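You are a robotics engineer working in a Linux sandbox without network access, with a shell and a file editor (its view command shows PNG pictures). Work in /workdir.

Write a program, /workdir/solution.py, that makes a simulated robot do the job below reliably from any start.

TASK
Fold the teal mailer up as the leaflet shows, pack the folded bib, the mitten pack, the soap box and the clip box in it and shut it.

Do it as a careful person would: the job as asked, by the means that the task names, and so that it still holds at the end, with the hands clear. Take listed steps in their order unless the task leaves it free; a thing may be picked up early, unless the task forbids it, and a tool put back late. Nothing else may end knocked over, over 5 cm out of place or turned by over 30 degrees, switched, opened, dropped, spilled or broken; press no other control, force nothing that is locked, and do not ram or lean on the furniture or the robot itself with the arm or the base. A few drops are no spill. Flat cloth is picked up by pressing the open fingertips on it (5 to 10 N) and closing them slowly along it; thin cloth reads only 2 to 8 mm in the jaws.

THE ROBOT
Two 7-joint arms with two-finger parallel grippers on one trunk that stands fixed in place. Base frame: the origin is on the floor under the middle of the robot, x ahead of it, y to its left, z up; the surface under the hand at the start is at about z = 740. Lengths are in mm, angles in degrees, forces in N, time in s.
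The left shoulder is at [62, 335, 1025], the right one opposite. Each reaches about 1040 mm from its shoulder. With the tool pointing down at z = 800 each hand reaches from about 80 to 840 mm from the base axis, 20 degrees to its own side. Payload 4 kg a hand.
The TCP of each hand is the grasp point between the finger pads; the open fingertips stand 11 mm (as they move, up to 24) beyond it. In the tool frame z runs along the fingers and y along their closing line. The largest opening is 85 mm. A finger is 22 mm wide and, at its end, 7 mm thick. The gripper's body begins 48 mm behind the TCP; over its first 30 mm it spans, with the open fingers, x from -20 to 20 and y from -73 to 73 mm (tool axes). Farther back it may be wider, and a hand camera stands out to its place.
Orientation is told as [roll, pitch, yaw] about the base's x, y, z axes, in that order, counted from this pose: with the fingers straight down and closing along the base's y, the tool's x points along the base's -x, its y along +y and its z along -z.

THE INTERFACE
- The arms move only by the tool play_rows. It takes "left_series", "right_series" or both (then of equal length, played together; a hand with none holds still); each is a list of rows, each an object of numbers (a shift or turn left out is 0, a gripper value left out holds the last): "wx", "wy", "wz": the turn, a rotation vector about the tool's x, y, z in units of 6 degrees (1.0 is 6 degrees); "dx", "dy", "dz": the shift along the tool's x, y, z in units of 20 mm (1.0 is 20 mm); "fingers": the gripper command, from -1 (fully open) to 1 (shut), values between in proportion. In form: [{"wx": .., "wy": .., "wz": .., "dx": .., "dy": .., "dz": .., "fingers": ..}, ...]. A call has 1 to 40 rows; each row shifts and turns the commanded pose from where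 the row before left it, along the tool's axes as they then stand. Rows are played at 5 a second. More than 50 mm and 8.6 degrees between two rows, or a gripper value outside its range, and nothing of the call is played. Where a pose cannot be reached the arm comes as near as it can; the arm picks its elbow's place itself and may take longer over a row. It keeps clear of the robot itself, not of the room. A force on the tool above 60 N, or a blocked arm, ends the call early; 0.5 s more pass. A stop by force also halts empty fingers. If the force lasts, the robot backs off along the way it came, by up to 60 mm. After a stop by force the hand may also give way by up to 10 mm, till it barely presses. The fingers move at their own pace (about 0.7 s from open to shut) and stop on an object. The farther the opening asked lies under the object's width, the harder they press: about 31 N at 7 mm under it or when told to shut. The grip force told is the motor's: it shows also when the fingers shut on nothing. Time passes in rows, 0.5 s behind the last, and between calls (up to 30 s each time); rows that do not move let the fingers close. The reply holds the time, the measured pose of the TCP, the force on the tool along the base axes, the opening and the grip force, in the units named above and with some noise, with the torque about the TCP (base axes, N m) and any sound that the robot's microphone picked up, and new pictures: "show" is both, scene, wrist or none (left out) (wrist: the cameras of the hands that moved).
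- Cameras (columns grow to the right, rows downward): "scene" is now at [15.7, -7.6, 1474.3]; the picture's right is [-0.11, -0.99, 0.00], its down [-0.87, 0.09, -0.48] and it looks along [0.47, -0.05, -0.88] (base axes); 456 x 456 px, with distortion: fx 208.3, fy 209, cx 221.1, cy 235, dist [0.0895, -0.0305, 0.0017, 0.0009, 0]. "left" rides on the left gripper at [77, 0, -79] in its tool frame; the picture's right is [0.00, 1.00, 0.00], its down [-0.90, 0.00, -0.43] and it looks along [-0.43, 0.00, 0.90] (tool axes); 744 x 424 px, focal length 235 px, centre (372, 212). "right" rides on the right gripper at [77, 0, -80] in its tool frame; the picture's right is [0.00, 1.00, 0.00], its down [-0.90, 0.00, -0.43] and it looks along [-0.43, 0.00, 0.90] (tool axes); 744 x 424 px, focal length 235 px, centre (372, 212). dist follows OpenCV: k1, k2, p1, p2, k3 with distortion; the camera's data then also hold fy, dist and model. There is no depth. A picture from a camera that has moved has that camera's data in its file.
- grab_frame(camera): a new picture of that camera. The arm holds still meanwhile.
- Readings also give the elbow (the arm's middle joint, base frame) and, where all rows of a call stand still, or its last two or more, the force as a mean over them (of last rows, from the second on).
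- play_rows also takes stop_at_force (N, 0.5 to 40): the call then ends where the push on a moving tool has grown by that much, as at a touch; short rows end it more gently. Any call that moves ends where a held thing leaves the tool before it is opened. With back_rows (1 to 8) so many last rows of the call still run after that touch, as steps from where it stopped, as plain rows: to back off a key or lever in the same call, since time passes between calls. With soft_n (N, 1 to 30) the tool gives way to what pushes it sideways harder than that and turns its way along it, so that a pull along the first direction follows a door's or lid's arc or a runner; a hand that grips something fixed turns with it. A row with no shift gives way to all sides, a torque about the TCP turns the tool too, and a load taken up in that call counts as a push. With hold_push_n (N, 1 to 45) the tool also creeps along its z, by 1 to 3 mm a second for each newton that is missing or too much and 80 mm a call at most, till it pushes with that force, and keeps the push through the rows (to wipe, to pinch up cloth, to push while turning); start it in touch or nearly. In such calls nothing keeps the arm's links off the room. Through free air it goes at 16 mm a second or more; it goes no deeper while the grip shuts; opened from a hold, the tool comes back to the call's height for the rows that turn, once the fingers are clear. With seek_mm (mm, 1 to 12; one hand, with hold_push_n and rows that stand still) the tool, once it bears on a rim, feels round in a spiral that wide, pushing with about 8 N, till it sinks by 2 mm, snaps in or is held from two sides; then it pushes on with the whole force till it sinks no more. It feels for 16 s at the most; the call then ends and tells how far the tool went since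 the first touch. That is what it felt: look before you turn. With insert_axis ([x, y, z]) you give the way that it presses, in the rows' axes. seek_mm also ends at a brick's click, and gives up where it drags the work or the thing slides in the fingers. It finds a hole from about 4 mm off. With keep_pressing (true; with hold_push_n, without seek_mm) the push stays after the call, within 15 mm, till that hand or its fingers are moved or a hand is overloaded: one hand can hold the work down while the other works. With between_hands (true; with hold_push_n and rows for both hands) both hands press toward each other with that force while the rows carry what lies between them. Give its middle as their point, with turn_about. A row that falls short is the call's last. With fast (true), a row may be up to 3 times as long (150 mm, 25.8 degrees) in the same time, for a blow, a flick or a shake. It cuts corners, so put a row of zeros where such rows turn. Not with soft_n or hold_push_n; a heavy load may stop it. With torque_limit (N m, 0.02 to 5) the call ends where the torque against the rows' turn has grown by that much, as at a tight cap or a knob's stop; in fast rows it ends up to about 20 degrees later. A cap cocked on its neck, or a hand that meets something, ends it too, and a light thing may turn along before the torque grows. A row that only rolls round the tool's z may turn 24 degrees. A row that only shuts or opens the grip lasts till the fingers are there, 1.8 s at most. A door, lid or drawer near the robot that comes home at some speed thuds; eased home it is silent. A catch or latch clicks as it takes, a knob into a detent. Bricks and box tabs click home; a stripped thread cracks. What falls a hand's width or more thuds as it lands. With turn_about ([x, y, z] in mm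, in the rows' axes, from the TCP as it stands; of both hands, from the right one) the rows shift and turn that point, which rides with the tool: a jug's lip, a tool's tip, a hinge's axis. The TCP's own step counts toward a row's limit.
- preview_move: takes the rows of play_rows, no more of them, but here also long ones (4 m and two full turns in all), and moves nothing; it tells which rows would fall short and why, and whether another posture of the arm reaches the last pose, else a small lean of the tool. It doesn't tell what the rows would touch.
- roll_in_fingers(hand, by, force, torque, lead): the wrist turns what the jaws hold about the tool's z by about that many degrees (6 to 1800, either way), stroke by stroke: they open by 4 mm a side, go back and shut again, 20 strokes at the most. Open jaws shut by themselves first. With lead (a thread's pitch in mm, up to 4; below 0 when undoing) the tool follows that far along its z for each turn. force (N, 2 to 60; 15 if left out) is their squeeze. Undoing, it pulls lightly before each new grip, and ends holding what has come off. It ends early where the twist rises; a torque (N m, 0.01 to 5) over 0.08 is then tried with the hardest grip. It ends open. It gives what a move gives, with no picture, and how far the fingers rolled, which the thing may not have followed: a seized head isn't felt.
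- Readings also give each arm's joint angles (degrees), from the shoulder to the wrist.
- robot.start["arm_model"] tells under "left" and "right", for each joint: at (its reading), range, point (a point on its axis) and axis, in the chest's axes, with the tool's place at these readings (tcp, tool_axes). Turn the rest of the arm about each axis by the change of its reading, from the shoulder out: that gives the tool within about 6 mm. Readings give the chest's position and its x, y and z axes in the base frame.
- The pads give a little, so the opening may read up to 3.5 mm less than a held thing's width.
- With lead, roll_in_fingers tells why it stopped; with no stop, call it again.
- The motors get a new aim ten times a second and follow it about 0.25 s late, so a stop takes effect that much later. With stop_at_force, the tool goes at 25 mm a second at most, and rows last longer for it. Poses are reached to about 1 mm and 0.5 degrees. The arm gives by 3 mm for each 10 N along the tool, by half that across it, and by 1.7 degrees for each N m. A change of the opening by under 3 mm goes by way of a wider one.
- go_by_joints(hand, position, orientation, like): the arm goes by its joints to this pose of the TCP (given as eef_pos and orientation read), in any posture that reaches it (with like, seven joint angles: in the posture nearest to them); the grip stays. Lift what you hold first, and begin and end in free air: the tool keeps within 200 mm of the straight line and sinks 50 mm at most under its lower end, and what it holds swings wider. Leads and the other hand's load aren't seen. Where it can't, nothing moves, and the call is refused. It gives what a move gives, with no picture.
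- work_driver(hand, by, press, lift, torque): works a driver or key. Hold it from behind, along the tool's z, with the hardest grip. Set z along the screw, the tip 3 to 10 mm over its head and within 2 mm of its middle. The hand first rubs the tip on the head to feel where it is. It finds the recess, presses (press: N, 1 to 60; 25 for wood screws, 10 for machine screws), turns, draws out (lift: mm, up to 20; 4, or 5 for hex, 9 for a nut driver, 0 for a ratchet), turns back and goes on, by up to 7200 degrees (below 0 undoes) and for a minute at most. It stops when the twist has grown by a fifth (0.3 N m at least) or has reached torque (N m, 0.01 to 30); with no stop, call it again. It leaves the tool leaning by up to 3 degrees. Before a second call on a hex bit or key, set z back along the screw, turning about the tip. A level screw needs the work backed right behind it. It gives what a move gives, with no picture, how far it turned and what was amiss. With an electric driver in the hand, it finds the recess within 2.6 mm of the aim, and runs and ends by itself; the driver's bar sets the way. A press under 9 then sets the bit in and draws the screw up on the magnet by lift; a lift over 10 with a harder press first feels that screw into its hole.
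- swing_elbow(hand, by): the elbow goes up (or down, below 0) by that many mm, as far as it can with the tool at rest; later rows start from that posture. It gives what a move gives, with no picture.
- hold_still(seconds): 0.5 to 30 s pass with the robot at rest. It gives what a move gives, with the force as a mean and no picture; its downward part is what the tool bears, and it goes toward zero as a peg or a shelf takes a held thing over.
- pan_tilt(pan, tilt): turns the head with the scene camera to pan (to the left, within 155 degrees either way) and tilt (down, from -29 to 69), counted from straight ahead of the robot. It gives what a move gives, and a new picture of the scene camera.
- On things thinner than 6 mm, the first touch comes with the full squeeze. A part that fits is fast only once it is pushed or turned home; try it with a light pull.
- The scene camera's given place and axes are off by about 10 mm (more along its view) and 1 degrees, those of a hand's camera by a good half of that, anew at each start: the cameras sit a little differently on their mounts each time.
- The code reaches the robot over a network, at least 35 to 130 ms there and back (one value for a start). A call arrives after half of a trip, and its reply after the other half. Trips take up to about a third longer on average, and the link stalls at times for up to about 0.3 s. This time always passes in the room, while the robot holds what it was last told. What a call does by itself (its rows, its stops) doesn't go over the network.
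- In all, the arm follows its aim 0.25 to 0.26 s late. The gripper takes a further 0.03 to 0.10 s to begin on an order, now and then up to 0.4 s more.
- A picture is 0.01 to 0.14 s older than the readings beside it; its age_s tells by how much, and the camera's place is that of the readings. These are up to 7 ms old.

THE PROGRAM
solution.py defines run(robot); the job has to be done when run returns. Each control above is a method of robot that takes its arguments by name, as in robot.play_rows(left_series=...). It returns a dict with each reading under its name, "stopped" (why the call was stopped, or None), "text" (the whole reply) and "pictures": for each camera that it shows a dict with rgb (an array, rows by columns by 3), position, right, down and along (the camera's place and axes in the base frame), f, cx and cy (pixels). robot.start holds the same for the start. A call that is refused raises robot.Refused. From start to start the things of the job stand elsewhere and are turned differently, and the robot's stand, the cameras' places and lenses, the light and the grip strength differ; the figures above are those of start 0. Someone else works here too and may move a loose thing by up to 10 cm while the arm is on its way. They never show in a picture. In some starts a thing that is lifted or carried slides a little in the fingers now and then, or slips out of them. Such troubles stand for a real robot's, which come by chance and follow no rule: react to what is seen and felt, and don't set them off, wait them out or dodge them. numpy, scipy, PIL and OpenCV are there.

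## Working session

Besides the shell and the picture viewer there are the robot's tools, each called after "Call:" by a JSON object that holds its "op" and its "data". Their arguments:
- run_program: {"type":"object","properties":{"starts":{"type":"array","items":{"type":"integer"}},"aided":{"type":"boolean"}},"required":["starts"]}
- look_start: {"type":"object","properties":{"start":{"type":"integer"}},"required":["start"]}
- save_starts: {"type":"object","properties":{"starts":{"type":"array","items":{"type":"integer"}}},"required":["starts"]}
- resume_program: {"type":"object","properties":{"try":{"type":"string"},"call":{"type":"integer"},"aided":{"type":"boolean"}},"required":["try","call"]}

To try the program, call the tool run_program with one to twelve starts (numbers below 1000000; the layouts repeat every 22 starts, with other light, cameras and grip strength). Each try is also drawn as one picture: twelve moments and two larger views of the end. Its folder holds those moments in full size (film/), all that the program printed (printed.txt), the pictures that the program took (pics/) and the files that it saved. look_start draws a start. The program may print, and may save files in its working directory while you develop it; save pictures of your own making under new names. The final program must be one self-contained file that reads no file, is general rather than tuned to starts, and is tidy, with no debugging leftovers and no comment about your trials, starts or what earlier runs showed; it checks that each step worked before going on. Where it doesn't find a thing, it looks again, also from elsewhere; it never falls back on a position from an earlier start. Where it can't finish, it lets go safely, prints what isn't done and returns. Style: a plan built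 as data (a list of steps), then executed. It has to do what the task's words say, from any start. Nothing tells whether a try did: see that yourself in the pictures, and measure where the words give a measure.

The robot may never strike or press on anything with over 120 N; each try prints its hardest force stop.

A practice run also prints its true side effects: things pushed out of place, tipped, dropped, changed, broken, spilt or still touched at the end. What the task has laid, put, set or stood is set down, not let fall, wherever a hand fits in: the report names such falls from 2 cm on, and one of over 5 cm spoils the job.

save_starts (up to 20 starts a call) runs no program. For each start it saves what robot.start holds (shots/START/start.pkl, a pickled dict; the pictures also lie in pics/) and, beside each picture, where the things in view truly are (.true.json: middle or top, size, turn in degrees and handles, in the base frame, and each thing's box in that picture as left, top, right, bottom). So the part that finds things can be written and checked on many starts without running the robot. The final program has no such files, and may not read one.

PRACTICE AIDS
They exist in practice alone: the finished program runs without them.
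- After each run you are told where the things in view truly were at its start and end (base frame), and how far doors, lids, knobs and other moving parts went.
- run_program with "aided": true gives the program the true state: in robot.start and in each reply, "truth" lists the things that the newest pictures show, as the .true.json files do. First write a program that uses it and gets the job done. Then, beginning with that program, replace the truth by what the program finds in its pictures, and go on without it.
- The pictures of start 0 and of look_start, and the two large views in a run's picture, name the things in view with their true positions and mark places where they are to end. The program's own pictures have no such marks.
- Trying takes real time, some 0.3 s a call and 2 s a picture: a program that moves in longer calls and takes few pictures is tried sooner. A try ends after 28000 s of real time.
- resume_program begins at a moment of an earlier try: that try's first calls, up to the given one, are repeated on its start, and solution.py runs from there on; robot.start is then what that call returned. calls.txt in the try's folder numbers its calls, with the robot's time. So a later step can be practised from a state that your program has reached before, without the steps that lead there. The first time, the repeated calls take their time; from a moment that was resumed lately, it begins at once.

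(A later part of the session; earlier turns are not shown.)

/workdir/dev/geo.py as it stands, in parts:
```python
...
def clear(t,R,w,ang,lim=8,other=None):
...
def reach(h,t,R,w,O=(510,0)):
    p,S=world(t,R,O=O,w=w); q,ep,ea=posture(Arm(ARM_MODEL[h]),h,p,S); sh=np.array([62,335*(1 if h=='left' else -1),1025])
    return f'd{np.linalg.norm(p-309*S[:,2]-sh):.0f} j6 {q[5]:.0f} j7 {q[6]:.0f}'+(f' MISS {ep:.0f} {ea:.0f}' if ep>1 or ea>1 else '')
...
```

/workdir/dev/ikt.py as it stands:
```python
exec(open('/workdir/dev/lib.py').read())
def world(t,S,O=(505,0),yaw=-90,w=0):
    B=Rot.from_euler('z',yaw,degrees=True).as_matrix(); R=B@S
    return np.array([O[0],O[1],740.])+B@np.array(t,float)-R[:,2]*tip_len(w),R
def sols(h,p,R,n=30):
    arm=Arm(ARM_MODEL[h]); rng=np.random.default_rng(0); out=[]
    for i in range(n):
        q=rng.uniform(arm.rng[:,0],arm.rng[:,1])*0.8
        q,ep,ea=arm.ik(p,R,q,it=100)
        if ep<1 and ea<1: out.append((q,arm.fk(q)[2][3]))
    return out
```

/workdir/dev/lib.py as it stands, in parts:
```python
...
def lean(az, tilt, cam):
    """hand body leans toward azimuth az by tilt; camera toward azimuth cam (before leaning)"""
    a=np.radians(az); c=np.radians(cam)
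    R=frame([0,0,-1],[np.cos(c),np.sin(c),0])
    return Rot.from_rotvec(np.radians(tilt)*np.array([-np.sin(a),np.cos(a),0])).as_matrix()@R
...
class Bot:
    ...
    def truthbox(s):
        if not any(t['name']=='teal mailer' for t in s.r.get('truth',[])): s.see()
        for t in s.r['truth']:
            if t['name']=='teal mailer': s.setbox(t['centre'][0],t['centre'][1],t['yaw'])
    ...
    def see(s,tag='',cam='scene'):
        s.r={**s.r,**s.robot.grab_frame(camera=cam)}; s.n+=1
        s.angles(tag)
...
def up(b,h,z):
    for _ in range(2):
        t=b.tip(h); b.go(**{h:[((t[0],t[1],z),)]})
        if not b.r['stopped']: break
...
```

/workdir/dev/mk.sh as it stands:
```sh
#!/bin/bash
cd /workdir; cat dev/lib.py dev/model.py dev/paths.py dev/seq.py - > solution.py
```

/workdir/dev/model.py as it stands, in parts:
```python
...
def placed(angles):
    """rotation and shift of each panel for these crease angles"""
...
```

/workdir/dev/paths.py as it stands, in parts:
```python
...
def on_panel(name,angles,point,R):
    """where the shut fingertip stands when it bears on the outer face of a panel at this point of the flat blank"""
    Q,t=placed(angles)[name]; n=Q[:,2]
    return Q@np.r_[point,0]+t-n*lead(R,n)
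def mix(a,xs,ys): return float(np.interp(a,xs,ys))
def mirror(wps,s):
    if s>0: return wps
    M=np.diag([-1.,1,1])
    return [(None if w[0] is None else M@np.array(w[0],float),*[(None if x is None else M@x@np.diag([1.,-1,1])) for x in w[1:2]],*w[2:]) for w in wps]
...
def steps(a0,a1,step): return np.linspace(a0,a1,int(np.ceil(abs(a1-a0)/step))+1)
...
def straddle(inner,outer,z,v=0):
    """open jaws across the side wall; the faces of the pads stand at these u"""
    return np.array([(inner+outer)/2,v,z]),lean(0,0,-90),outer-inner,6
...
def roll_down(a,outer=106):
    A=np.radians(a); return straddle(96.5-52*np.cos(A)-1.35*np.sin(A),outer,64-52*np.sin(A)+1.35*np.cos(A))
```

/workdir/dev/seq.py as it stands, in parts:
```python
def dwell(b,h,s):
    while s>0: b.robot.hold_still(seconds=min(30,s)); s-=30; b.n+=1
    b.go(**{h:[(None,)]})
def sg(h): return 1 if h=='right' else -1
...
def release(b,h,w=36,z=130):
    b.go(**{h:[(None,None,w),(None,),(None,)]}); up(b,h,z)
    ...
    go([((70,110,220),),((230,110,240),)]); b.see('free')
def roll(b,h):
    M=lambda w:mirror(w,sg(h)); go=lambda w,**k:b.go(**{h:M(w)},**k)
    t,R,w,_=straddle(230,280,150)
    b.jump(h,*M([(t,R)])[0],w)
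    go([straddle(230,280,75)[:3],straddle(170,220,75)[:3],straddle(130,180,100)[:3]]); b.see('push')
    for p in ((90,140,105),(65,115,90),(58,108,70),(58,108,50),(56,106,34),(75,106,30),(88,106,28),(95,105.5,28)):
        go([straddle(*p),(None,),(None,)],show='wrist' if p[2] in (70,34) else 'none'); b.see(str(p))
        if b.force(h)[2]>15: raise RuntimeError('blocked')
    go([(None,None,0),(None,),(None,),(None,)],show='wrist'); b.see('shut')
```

```bash
cd /workdir
cat >> dev/paths.py <<'EOF'
def wing(a):
    K=[-15,60,110,150]
    R=lean(mix(a,K,[20,0,-45,-80]),mix(a,K,[28,28,22,20]),mix(a,K,[195,205,220,240]))
    ang={'back':mix(a,[60,130],[90,86]),'lid':mix(a,[-10,10,90,150],[0,6,0,-7]),'right wing':a}
    return on_panel('right wing',ang,(92.4+41,124+68),R),R
def wing_ang(a): return {'back':mix(a,[60,130],[90,86]),'lid':mix(a,[-10,10,90,150],[0,6,0,-7]),'right wing':a}
def tuck_press(a,bw=86,u=20):
    R=lean(0,0,270); Q,t=placed({'back':bw,'tuck':a})['tuck']
    E=Q@[u,298,1.35]+t
    if a<=90: return E+[0,0,1.35*np.sin(np.radians(a))],R
    return Q@[u,298-11,0]+t+[0,-11,0],R
def close_lid(lam,tuck=None,w=85,u=20,bw=88,r=65):
    T=placed({'back':bw,'lid':180-bw-lam,'tuck':tuck or 90}); Q,t=T['lid']; P=Q@[u,124+r,0]+t
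    if tuck is not None:
        Q,t=T['tuck']; a=Q@[u,241.3,0]+t; e=Q@[u,298,0]+t
        f=e if e[2]>P[2] else a+(e-a)*(a[2]-P[2])/(a[2]-e[2])
        w=min(85,P[1]-f[1])
    return P-[0,w/2,0],lean(0,0,180),w,8
def wall_pin():
    R=lean(0,30,0); return np.array([104.85,-12,65.9])+R[:,0]*3,R
EOF
cat > dev/t2.py <<'EOF'
exec(open('/workdir/dev/geo.py').read()); exec(open('/workdir/dev/paths.py').read())
BOX={'back':88,'front':90,**{f'{s} {n}':90 for s in('left','right') for n in('front ear','back ear','outer','top','inner')}}
for a in (-25,0,30,60,90,110,130,150):
    t,R=wing(a)
    print(a,np.round(t),clear(t,R,0,{**BOX,**wing_ang(a)},lim=16,other=((-100,-25,30),lean(0,0,270),10)),'|',reach('right',t,R,0))
BOX.update({'left wing':90,'right wing':90})
pin=(*mirror([wall_pin()],-1)[0],40)
print('pin',clear(*pin,BOX,lim=12),reach('right',*wall_pin(),40))
for a in (0,30,60,90,115,140):
    t,R=tuck_press(a)
    print(a,np.round(t),clear(t,R,0,{**BOX,'back':86,'tuck':a},lim=16,other=pin),'|',reach('right',t,R,0))
for lam,tk in ((92,80),(70,80),(50,80),(42,95),(34,115),(28,113),(22,108),(16,102),(0,None)):
    t,R,w,_=close_lid(lam,tk if lam<50 else None); A={**BOX,'lid':92-lam,'tuck':tk or 90}
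    Q,tt=placed(A)['tuck']
    print(lam,np.round(t),round(w),'tuck end',np.round(Q@[0,298,0]+tt),clear(t,R,w,A,lim=10,other=pin),'|',reach('right',t,R,w),'| pin',clear(*pin,A,lim=6))
EOF
python3 dev/t2.py
```

```text
-25 [125.  87. 133.] tip/right wing -0, link/right wing -1 | d609 j6 69 j7 97
0 [133.  68. 133.] tip/right wing -0, link/right wing -1 | d579 j6 63 j7 100
30 [135.  46. 132.] tip/right wing -0, link/right wing 0 | d537 j6 54 j7 106
60 [123.  28. 132.] tip/right wing -0, link/right wing 1 | d500 j6 45 j7 109
90 [106.  23. 134.] tip/right wing -0, link/right wing 1 | d449 j6 29 j7 106
110 [ 90.  27. 136.] tip/right wing -0, link/right wing 0 | d447 j6 27 j7 97
130 [ 72.  39. 137.] tip/right wing 0, link/right wing 2 | d464 j6 30 j7 92
150 [ 63.  48. 137.] tip/right wing 0, link/right wing 3 | d488 j6 37 j7 92
pin tip/left front ear 6, tip/left back ear 11, tip/left outer 1, tip/left top 1, tip/left inner 4, link/left outer 9, link/left top 9 d445 j6 34 j7 -71
0 [ 20.  77. 238.] tip/tuck -1, link/tuck 7 | d676 j6 91 j7 138
30 [ 20.  48. 233.] tip/tuck -1, link/tuck 7 | d652 j6 86 j7 135
60 [ 20.  26. 215.] tip/tuck -0, link/tuck 8 | d627 j6 81 j7 132
90 [ 20.  17. 187.] tip/tuck -0, link/tuck 8 | d609 j6 76 j7 130
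115 [ 20.  19. 167.] tip/tuck -0, link/tuck 7 | d603 j6 73 j7 130
140 [ 20.  29. 150.] tip/tuck -0, link/tuck 4 | d605 j6 72 j7 130
92 [ 20.  24. 130.] 85 tuck end [  0.  12. 195.] tip/lid -1, link/lid -1, link/tuck -1 | d591 j6 69 j7 35 | pin tip/left front ear 6, tip/left outer 1, tip/left top 1, tip/left inner 4
70 [ 20.  -1. 126.] 85 tuck end [  0. -33. 167.] tip/lid 0, tip/tuck 9, link/lid 9 | d570 j6 66 j7 32 | pin tip/left front ear 6, tip/left outer 1, tip/left top 1, tip/left inner 4
50 [ 20. -21. 115.] 85 tuck end [  0. -62. 127.] tip/lid 0, tip/tuck 0, link/tuck 7, HAND 35 | d552 j6 63 j7 30 | pin tip/left front ear 6, tip/left outer 1, tip/left top 1, tip/left inner 4, tip/left wing 4
42 [ 20. -18. 109.] 67 tuck end [  0. -60.  99.] tip/lid -0, tip/tuck -0, HAND 35 | d554 j6 63 j7 30 | pin tip/left front ear 6, tip/left outer 1, tip/left top 1, tip/left inner 4, tip/left wing 4
34 [ 20. -15. 102.] 50 tuck end [  0. -45.  75.] tip/lid 0, tip/tuck 0, link/tuck 8, HAND 33 | d555 j6 63 j7 30 | pin tip/left front ear 6, tip/left outer 1, tip/left top 1, tip/left inner 4, tip/left wing 4
28 [ 20. -19.  97.] 50 tuck end [  0. -47.  64.] tip/lid -0, tip/tuck -0, link/lid 9, link/tuck 8, HAND 30 | d551 j6 62 j7 29 | pin tip/left front ear 6, tip/left outer 1, tip/left top 1, tip/left inner 4, tip/left wing 4
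22 [ 20. -23.  90.] 52 tuck end [  0. -51.  52.] tip/lid 0, tip/tuck 0, link/lid 8, link/tuck 8, HAND 28 | d546 j6 60 j7 29 | pin tip/left front ear 6, tip/left outer 1, tip/left top 1, tip/left inner 4, tip/left wing 4
16 [ 20. -26.  84.] 53 tuck end [  0. -55.  41.] tip/lid 0, tip/tuck 0, link/lid 8, link/tuck 8, HAND 27 | d542 j6 59 j7 28 | pin tip/left front ear 6, tip/left outer 1, tip/left top 1, tip/left inner 4, tip/left wing 4
0 [ 20. -45.  66.] 85 tuck end [  0. -56.   8.] tip/lid 0, link/lid 8, HAND 27 | d522 j6 54 j7 25 | pin tip/left front ear 6, tip/left outer 1, tip/left top 1, tip/left inner 4
```

```bash
cd /workdir && tail -2 runs/036_start20/calls.txt; python3 - <<'EOF'
s=open('/workdir/dev/paths.py').read()
s=s.replace("def close_lid(lam,tuck=None,w=85,u=20,bw=88,r=65):\n","def close_lid(lam,tuck=None,w=85,u=35,bw=88):\n    r=mix(lam,[50,80],[65,90])\n").replace("R[:,0]*3,R","R[:,0]*5,R")
open('/workdir/dev/paths.py','w').write(s)
s=open('/workdir/dev/seq.py').read()
s=s[:s.index('def roll(')]+'''def mover(b,h):
    M=lambda w:mirror(w,sg(h))
    return (lambda w,**k:b.go(**{h:M(w)},**k)),(lambda t,R,w:b.jump(h,*M([(t,R)])[0],w))
def roll(b,h):
    go,jump=mover(b,h)
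    jump(*straddle(230,280,150)[:3])
    go([straddle(230,280,75)[:3],straddle(170,220,75)[:3],straddle(130,180,100)[:3]])
    go([straddle(*p) for p in ((90,140,105),(65,115,90),(58,108,70),(58,108,50))]); b.see('half')
    go([roll_down(a) for a in (40,50,60,70)]); b.see('70')
    go([straddle(88,106,12),straddle(95,105,12),(None,),(None,None,0),(None,),(None,),(None,)]); b.see('shut')
def grip_wall(b,h):
    go,jump=mover(b,h)
    go([(None,None,30),(None,),((100,0,30),),((100,-25,30),)]); go([(None,None,0),(None,),(None,),(None,)])
def fold_wing(b,h):
    go,jump=mover(b,h); t,R=wing(-25); t=t+[0,12,0]
    jump(t+[70,0,80],R,0); go([(t+[40,0,5],R),(t,R)]); b.see('at wing'); a0=-20
    for a in (60,150):
        go([wing(x) for x in steps(a0,a,8)]); b.see(f'wing {a}'); a0=a
    dwell(b,h,15); b.see('held')
    go([wing(x) for x in steps(150,75,8)]+[(wing(75)[0]+[50,-10,60],)]); b.see('free')
def pin_wall(b,h):
    go,jump=mover(b,h); t,R=wall_pin()
    jump(t+[40,0,80],R,40); go([(t+[0,0,12],)]); go([(t+[0,0,-10],None,None,2)],stop_at_force=6)
    ax=b.cmd[h][1].T@np.array([0,0,-1.])
    b.go(**{h:[(None,)]*6},hold_push_n=20,keep_pressing=True,insert_axis=[float(a) for a in ax]); b.see('pinned')
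'''
open('/workdir/dev/seq.py','w').write(s)
EOF
dev/mk.sh <<'EOF'
def run(robot):
    b=Bot(robot); b.truthbox(); b.w['right']=0; b.w['left']=30; b.log=False
    grip_wall(b,'left'); release(b,'right'); b.log=True
    roll(b,'right'); release(b,'right',30); b.see('both'); b.truthbox()
    fold_wing(b,'right')
    pin_wall(b,'right'); release(b,'left',30); b.truthbox()
    fold_wing(b,'left')
    go,jump=mover(b,'left'); t,R=tuck_press(0)
    jump(t+[60,-20,50],R,0); go([(t+[0,0,12],)],show='wrist'); b.see('above')
    go([(t+[0,0,-10],None,None,2)],stop_at_force=5); b.see('touch')
    go([(t+[0,-25,-2],None,None,5)]); b.see('ahead')
    go([(t+[0,-30,-14],None,None,3),(None,),(None,)]); b.see('down')
    a0=45
    for a in (60,90,120,142):
        go([(*tuck_press(x),None,5) for x in steps(a0,a,6)]); b.see(f'tuck {a}'); a0=a
    dwell(b,'left',20); b.see('held')
    go([tuck_press(x) for x in steps(142,70,6)]); up(b,'left',260); b.see('free')
EOF
```

```text
188 538.2 s play_rows
189 538.3 s grab_frame
```

Call:
{"op": "resume_program", "data": {"try": "036_start20", "call": 188, "aided": true}}

```text
start 20: the program ran to its end; ended at 710 s after 74 calls; force stops 0; side effects: none; picture: runs/037_start20/film.png
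truly, at the start (base frame, mm): teal mailer middle [562.0, -1.0, 741.0], turned -89.0 degrees; folded bib middle [711.0, 230.0, 748.0], turned -142.0 degrees; teal mailer inside top [566.0, -1.0, 743.0], turned -89.0 degrees; mitten pack middle [543.0, 352.0, 748.0], turned -77.0 degrees; soap box middle [512.0, -411.0, 749.0], turned 149.0 degrees; clip box middle [699.0, -221.0, 748.0], turned 49.0 degrees; teal mailer right inner wall middle [567.0, -205.0, 741.0], turned to 0.0 degrees (shut 90.0, open 0.0); teal mailer right wall top middle [566.0, -171.0, 741.0], turned to 0.0 degrees (shut 90.0, open 0.0); teal mailer right front ear middle [474.0, -130.0, 741.0], turned to -0.0 degrees (shut 90.0, open 0.0); teal mailer right outer wall middle [565.0, -136.0, 741.0], turned to -0.0 degrees (shut 90.0, open 0.0); teal mailer left front ear middle [468.0, 124.0, 741.0], turned to -0.0 degrees (shut 90.0, open 0.0); teal mailer left wall top middle [557.0, 169.0, 741.0], turned to 0.0 degrees (shut 90.0, open 0.0); teal mailer left outer wall middle [558.0, 134.0, 741.0], turned to -0.0 degrees (shut 90.0, open 0.0); teal mailer left inner wall middle [556.0, 203.0, 741.0], turned to 0.0 degrees (shut 90.0, open 0.0); teal mailer right back ear middle [656.0, -125.0, 741.0], turned to 0.0 degrees (shut 90.0, open 0.0); teal mailer front wall middle [470.0, -3.0, 741.0], turned to 0.0 degrees (shut 90.0, open 0.0)
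truly, at the end (base frame, mm): teal mailer middle [480.0, 4.0, 741.0], turned -79.0 degrees; folded bib middle [711.0, 230.0, 748.0], turned -142.0 degrees; teal mailer inside top [483.0, 5.0, 743.0], turned -79.0 degrees; mitten pack middle [543.0, 352.0, 748.0], turned -77.0 degrees; soap box middle [512.0, -411.0, 749.0], turned 149.0 degrees; clip box middle [699.0, -221.0, 748.0], turned 49.0 degrees; teal mailer right wall top middle [499.0, -94.0, 804.0], turned to 91.1 degrees (shut 90.0, open 0.0); teal mailer right outer wall middle [500.0, -97.0, 773.0], turned to 89.6 degrees (shut 90.0, open 0.0); teal mailer right inner wall middle [498.0, -90.0, 773.0], turned to 88.3 degrees (shut 90.0, open 0.0); teal mailer right lid wing middle [531.0, -96.0, 860.0], turned to 45.2 degrees (shut 90.0, open 0.0); teal mailer tuck flap middle [509.0, 10.0, 947.0], turned to 1.3 degrees (shut 90.0, open 0.0); teal mailer front wall middle [420.0, -7.0, 773.0], turned to 89.8 degrees (shut 90.0, open 0.0); teal mailer back wall middle [538.0, 16.0, 773.0], turned to 91.2 degrees (shut 90.0, open 0.0); teal mailer lid middle [526.0, 13.0, 862.0], turned to 10.2 degrees (shut 90.0, open 0.0); teal mailer left lid wing middle [503.0, 127.0, 863.0], turned to 1.5 degrees (shut 90.0, open 0.0); teal mailer left inner wall middle [461.0, 99.0, 774.0], turned to 97.4 degrees (shut 90.0, open 0.0)
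truly, parts that move: teal mailer right inner wall turns from 90 (shut) to 0 (open) degrees: 0 at the start, 0 to 106.9 on the way, 88.3 at the end; teal mailer right wall top turns from 90 (shut) to 0 (open) degrees: 0 at the start, 0 to 99.1 on the way, 91.1 at the end; teal mailer right front ear turns from 90 (shut) to 0 (open) degrees: -0 at the start, -0 to 90 on the way, 89.5 at the end; teal mailer right outer wall turns from 90 (shut) to 0 (open) degrees: -0 at the start, -0 to 90.4 on the way, 89.6 at the end; teal mailer left front ear turns from 90 (shut) to 0 (open) degrees: -0 at the start, -0 to 90 on the way, 89.5 at the end; teal mailer left wall top turns from 90 (shut) to 0 (open) degrees: 0 at the start, 0 to 99.5 on the way, 81.9 at the end; teal mailer left outer wall turns from 90 (shut) to 0 (open) degrees: -0 at the start, -0 to 90.4 on the way, 89.6 at the end; teal mailer left inner wall turns from 90 (shut) to 0 (open) degrees: 0 at the start, 0 to 99.2 on the way, 97.4 at the end
 RLW=48 ROW=90 RT=90 TF=3
48  l tip[-69.1  50.5 139.8] e[-6.6  2.4  2.6] 0.3 F[-11.2   0.2   6.1] w0.3 oF[10.7 -0.8  2.2]  
    49 held 510,-6,746 y-90 t2 LLW=-1 LT=82 L=22 RBE=90 RFE=90 RIW=88 RLW=46 ROW=90 RT=91 TF=3
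50  l tip[-164.8   15.   191.6] e[ 0.3  0.3 -1.1] 0.2 F[ 0.1 -0.   0.6] w0.3 oF[-0.5 -0.2  0.1]  
    51 free 492,7,741 y-78 t0 BW=91 FW=90 LLW=2 RBE=90 RFE=90 RIW=88 RLW=45 ROW=90 RT=91 TF=1
52 jump left [-80.4  57.3 288.4] [ 12.  41. -36.  52.  23.  93. 140.] 0.0 [ 12.  41. -35.  52.  22.  92. 140.] 
53  l tip[-19.9  76.8 250.6] e[ 0.1 -0.1  0.3] 0.3 F[-0.9  0.5  0.1] w0.3 oF[0. 0. 0.]  
    54 above 492,7,741 y-78 t0 BW=91 FW=90 L=10 RBE=90 RFE=90 RIW=88 RLW=45 ROW=90 RT=91 TF=1
55  l tip[-19.3  76.1 228.5] e[ 0.7 -0.8  0.2] 0.2 F[-0.1 -0.3  0.4] w0.3 oF[-0.4 -0.5  0.4]  
    56 touch 492,7,741 y-78 t0 BW=91 FW=90 L=10 RBE=90 RFE=90 RIW=88 RLW=45 ROW=90 RT=91 TF=1
57  l tip[-18.9  51.2 236.3] e[ 1.1 -0.7  0. ] 0.2 F[-0.3 -0.7  0.3] w0.3 oF[-0.3 -0.7  0. ]  
    58 ahead 492,7,741 y-78 t0 BW=91 FW=90 L=10 RBE=90 RFE=90 RIW=88 RLW=45 ROW=90 RT=91 TF=1
59  l tip[-19.6  46.1 223.8] e[ 0.4 -0.8 -0.5] 0.2 F[-0.1  0.   0.2] w0.3 oF[1.3 0.2 0.6]  
    60 down 492,7,741 y-78 t0 BW=91 FW=90 L=10 RBE=90 RFE=90 RIW=88 RLW=45 ROW=90 RT=91 TF=1
61  l tip[-20.   25.  214.4] e[ 0.  -1.2 -0.2] 0.3 F[-0.1  0.3 -0.5] w0.3 oF[ 0.5 -0.3 -0.3]  
    62 tuck 60 492,7,741 y-78 t0 BW=91 FW=90 L=10 RBE=90 RFE=90 RIW=88 RLW=45 ROW=90 RT=91 TF=1
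63  l tip[-19.7  16.  186.8] e[ 0.3 -0.5 -0.2] 0.3 F[0.  0.3 0.9] w0.3 oF[ 0.6 -0.1 -0.5]  
    64 tuck 90 485,5,741 y-78 t0 FW=90 LLW=2 L=11 RBE=90 RFE=90 RIW=88 RLW=45 ROW=90 RT=91 TF=1
65  l tip[-19.8  19.1 162.1] e[ 0.2 -1.3 -0.8] 0.3 F[ 0.1 -0.5 -0.3] w0.3 oF[-0.6  0.5 -0.3]  
    66 tuck 120 481,5,741 y-79 t0 FW=90 LLW=2 L=10 RBE=90 RFE=90 RIW=88 RLW=45 ROW=90 RT=91 TF=1
67  l tip[-19.2  29.2 147.9] e[ 0.8 -1.3 -0.8] 0.4 F[-0.  -0.4  0.1] w0.3 oF[0.3 0.1 0.2]  
    68 tuck 142 480,4,741 y-79 t0 BW=91 LLW=2 L=10 RBE=90 RFE=90 RIW=88 RLW=45 ROW=90 RT=91 TF=1
70  l tip[-19.2  29.1 148.3] e[ 0.8 -1.4 -0.4] 0.4 F[-0.7  0.4  0.1] w0.3 oF[ 0.1 -0.2  0.6]  
    71 held 480,4,741 y-79 t0 BW=91 LLW=2 L=10 RBE=90 RFE=90 RIW=88 RLW=45 ROW=90 RT=91 TF=1
72  l tip[-19.2  19.7 206.3] e[ 0.7 -1.6  0.2] 0.4 F[ 0.2 -0.7  1.1] w0.3 oF[-0.3 -0.1  0.7]  
73  l tip[-18.7  18.6 259.8] e[ 0.4 -1.1 -0.2] 0.4 F[-1.  -0.6 -0.8] w0.3 oF[ 0.1 -0.5 -0.4]  
    74 free 480,4,741 y-79 t0 BW=91 FW=90 L=10 RBE=90 RFE=90 RIW=88 RLW=45 ROW=90 RT=91 TF=1
```

```bash
cd /workdir && head -40 runs/037_start20/printed.txt
```

```text
6 jump right [254.5   0.3 150.2] [-15.  34. -37.  94.  23.  60. 152.] 0.0 [-16.  34. -38.  94.  23.  60. 152.] 
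7  r tip[156.1  -0.3  99.9] e[ 1.1 -0.3 -0.1] 0.2 F[0.4 0.2 0. ] w50.0 oF[-1.2  0.2  2.3]  
8  r tip[83.6 -0.7 49.7] e[ 0.7 -0.7 -0.3] 0.2 F[ 0.8 -0.6  1.6] w50.0 oF[-0.7 -0.1  4.4]  
    9 half 512,-5,742 y-89 t0 LBE=90 LFE=90 LIW=98 LOW=90 LT=82 RBE=90 RFE=90 RIW=11 ROW=90 RT=99
10  r tip[92.5 -0.5 15.5] e[ 0.9 -0.5 -0.4] 0.2 F[-1.1  0.3  0.6] w31.6 oF[ 1.3 -0.6  2.3]  
    11 70 512,-6,742 y-89 t0 LBE=90 LFE=90 LIW=98 LOW=90 LT=82 RBE=90 RFE=90 RIW=59 ROW=90 RT=99
12  r tip[100.5   0.2  15.7] e[0.4 0.1 4. ] 0.2 F[ 0.4 -1.8  8.3] w9.3 oF[-0.6  1.6  4.4]  
    13 shut 513,-5,741 y-89 t0 LBE=90 LFE=90 LIW=98 LOW=90 LT=82 RBE=90 RFE=90 RIW=107 ROW=90 RT=73
14  r tip[101.3  -0.2  11.7] e[ 1.2 -0.3 -0.3] 0.2 F[-0.2  0.1  0.1] w30.0 oF[ 0.3 -0.3  1.7]  
15  r tip[101.5  -0.5 129.9] e[ 0.3 -0.3 -0.1] 0.2 F[-0.2 -0.2 -1. ] w30.0 oF[ 0.5 -1.   2.1]  
    16 both 512,-5,742 y-89 t0 FW=90 LBE=90 LFE=90 LIW=98 LOW=90 LT=82 RIW=100 ROW=90 RT=79
18 jump right [195.6  98.8 212.7] [-12.  49. -26.  56.  -8.  86. 100.] 0.0 [-12.  49. -26.  56.  -8.  86. 100.] 
19  r tip[125.   99.3 133. ] e[-0.4  0.4  0.2] 0.5 F[-0.  -1.   0.5] w0.0 oF[-0.6  0.3  2. ]  
    20 at wing 512,-5,742 y-89 t0 BW=88 FW=90 LBE=90 LFE=90 LIW=98 LOW=90 LT=82 RT=80
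21  r tip[125.   29.3 131.7] e[1.5 0.8 0.1] 0.6 F[ 1.8  2.4 -1. ] w0.0 oF[-1.1 -1.4  3.3]  heard: click, click
    22 wing 60 510,-6,743 y-90 t1 FW=90 LBE=90 LFE=90 LIW=98 LOW=90 LT=82 RBE=90 RIW=99 RLW=36 ROW=90 RT=80
23  r tip[ 80.1  56.5 151. ] e[18.3  8.  13.6] 2.8 F[29.2  3.1 20.6] w0.0 oF[-21.1  -3.1   5.5]  
    24 wing 150 525,8,753 y-83 t7 FW=90 LBE=90 LFE=90 LIW=98 LOW=90 LT=82 RIW=99 RLW=69 ROW=90 RT=80
26  r tip[ 79.1  56.7 148.8] e[17.2  8.2 11.4] 2.6 F[26.1  4.9 16.4] w0.0 oF[-24.3  -4.1   7.2]  
    27 held 525,11,752 y-83 t6 FW=90 LBE=90 LFE=90 LIW=98 LOW=90 LT=83 RIW=99 RLW=68 ROW=90 RT=80
28  r tip[166.3  13.4 192.9] e[ 1.1 -1.5  0.2] 0.4 F[0.2 0.2 0.2] w0.0 oF[0.3 0.1 2.3]  
    29 free 512,-6,742 y-89 t0 BW=91 FW=90 LBE=90 LFE=90 LIW=99 LOW=90 LT=82 L=5 RLW=50 RT=81
31 jump right [149.  -12.  143.5] [ -9.  32. -14. 102. -30.  50. -72.] 0.0 [ -7.  32. -12. 102. -31.  51. -71.] 
32  r tip[109.3 -11.1  75. ] e[ 0.1  0.9 -0.4] 0.0 F[-0.4 -0.1  0.1] w39.9 oF[-0.3  0.3  2.1]  
33  r tip[110.1 -12.3  61.3] e[0. 0. 0.] 0.0 F[ 0.5 -1.3  0.8] w39.9 oF[ 0.   0.3 -0.2]  
34  r tip[108.8 -11.   61. ] e[-1.1  1.2 -0.6] 0.9 F[ 1.3 -3.3 20. ] w41.1 oF[-2.1  1.4  0.4]  
    35 pinned 512,-5,742 y-89 t0 LBE=90 LFE=90 LIW=99 LOW=90 LT=82 RFE=90 RIW=98 RLW=57 ROW=90 RT=81
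36  l tip[-100.   -25.3   30.1] e[ 0.1 -0.3  0.1] 0.2 F[ 1.6  0.2 -0.9] w30.4 oF[ 1.4 -3.3 21.2]  
37  l tip[-99.9 -25.2 129.9] e[ 0.2  0.1 -0.1] 0.2 F[ 0.6 -0.3  0.3] w30.4 oF[ 1.8 -2.1 20.8]  
39 jump left [-195.    98.4  212.6] [-12.  47. -26.  59.  -9.  83.  99.] 0.0 [-12.  47. -27.  59.  -8.  83.  98.] 
40  l tip[-125.5  100.2  133.1] e[-0.1  1.3  0.3] 0.2 F[ 0.5  1.  -0.5] w0.3 oF[ 1.5 -1.6 19.9]  
    41 at wing 513,-5,741 y-89 t0 FW=90 LT=82 L=1 RBE=90 RFE=90 RIW=98 RLW=55 ROW=90 RT=81
43  l tip[-124.1   29.1  130.4] e[-0.6  0.8 -1.2] 0.6 F[0.2 0.7 0.1] w0.3 oF[0.  0.1 0.4]  
    44 wing 60 494,4,741 y-79 t0 LBE=90 LLW=2 LT=82 L=5 RBE=90 RFE=90 RIW=98 RLW=49 ROW=90 RT=81
45  l tip[-69.7  50.4 141. ] e[-7.2  2.3  3.8] 0.4 F[-12.5  -1.3   9.8] w0.3 oF[ 9.4 -0.8  2.4]  
    46 wing 150 509,-5,746 y-90 t3 LLW=-1 LT=82 L=21 RBE=90 RFE=90 RIW=89 RLW=48 ROW=90 RT=90 TF=3
48  l tip[-69.1  50.5 139.8] e[-6.6  2.4  2.6] 0.3 F[-11.2   0.2   6.1] w0.3 oF[10.7 -0.8  2.2]  
    49 held 510,-6,746 y-90 t2 LLW=-1 LT=82 L=22 RBE=90 RFE=90 RIW=88 RLW=46 ROW=90 RT=91 TF=3
50  l tip[-164.8   15.   191.6] e[ 0.3  0.3 -1.1] 0.2 F[ 0.1 -0.   0.6] w0.3 oF[-0.5 -0.2  0.1]  
    51 free 492,7,741 y-78 t0 BW=91 FW=90 LLW=2 RBE=90 RFE=90 RIW=88 RLW=45 ROW=90 RT=91 TF=1
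```

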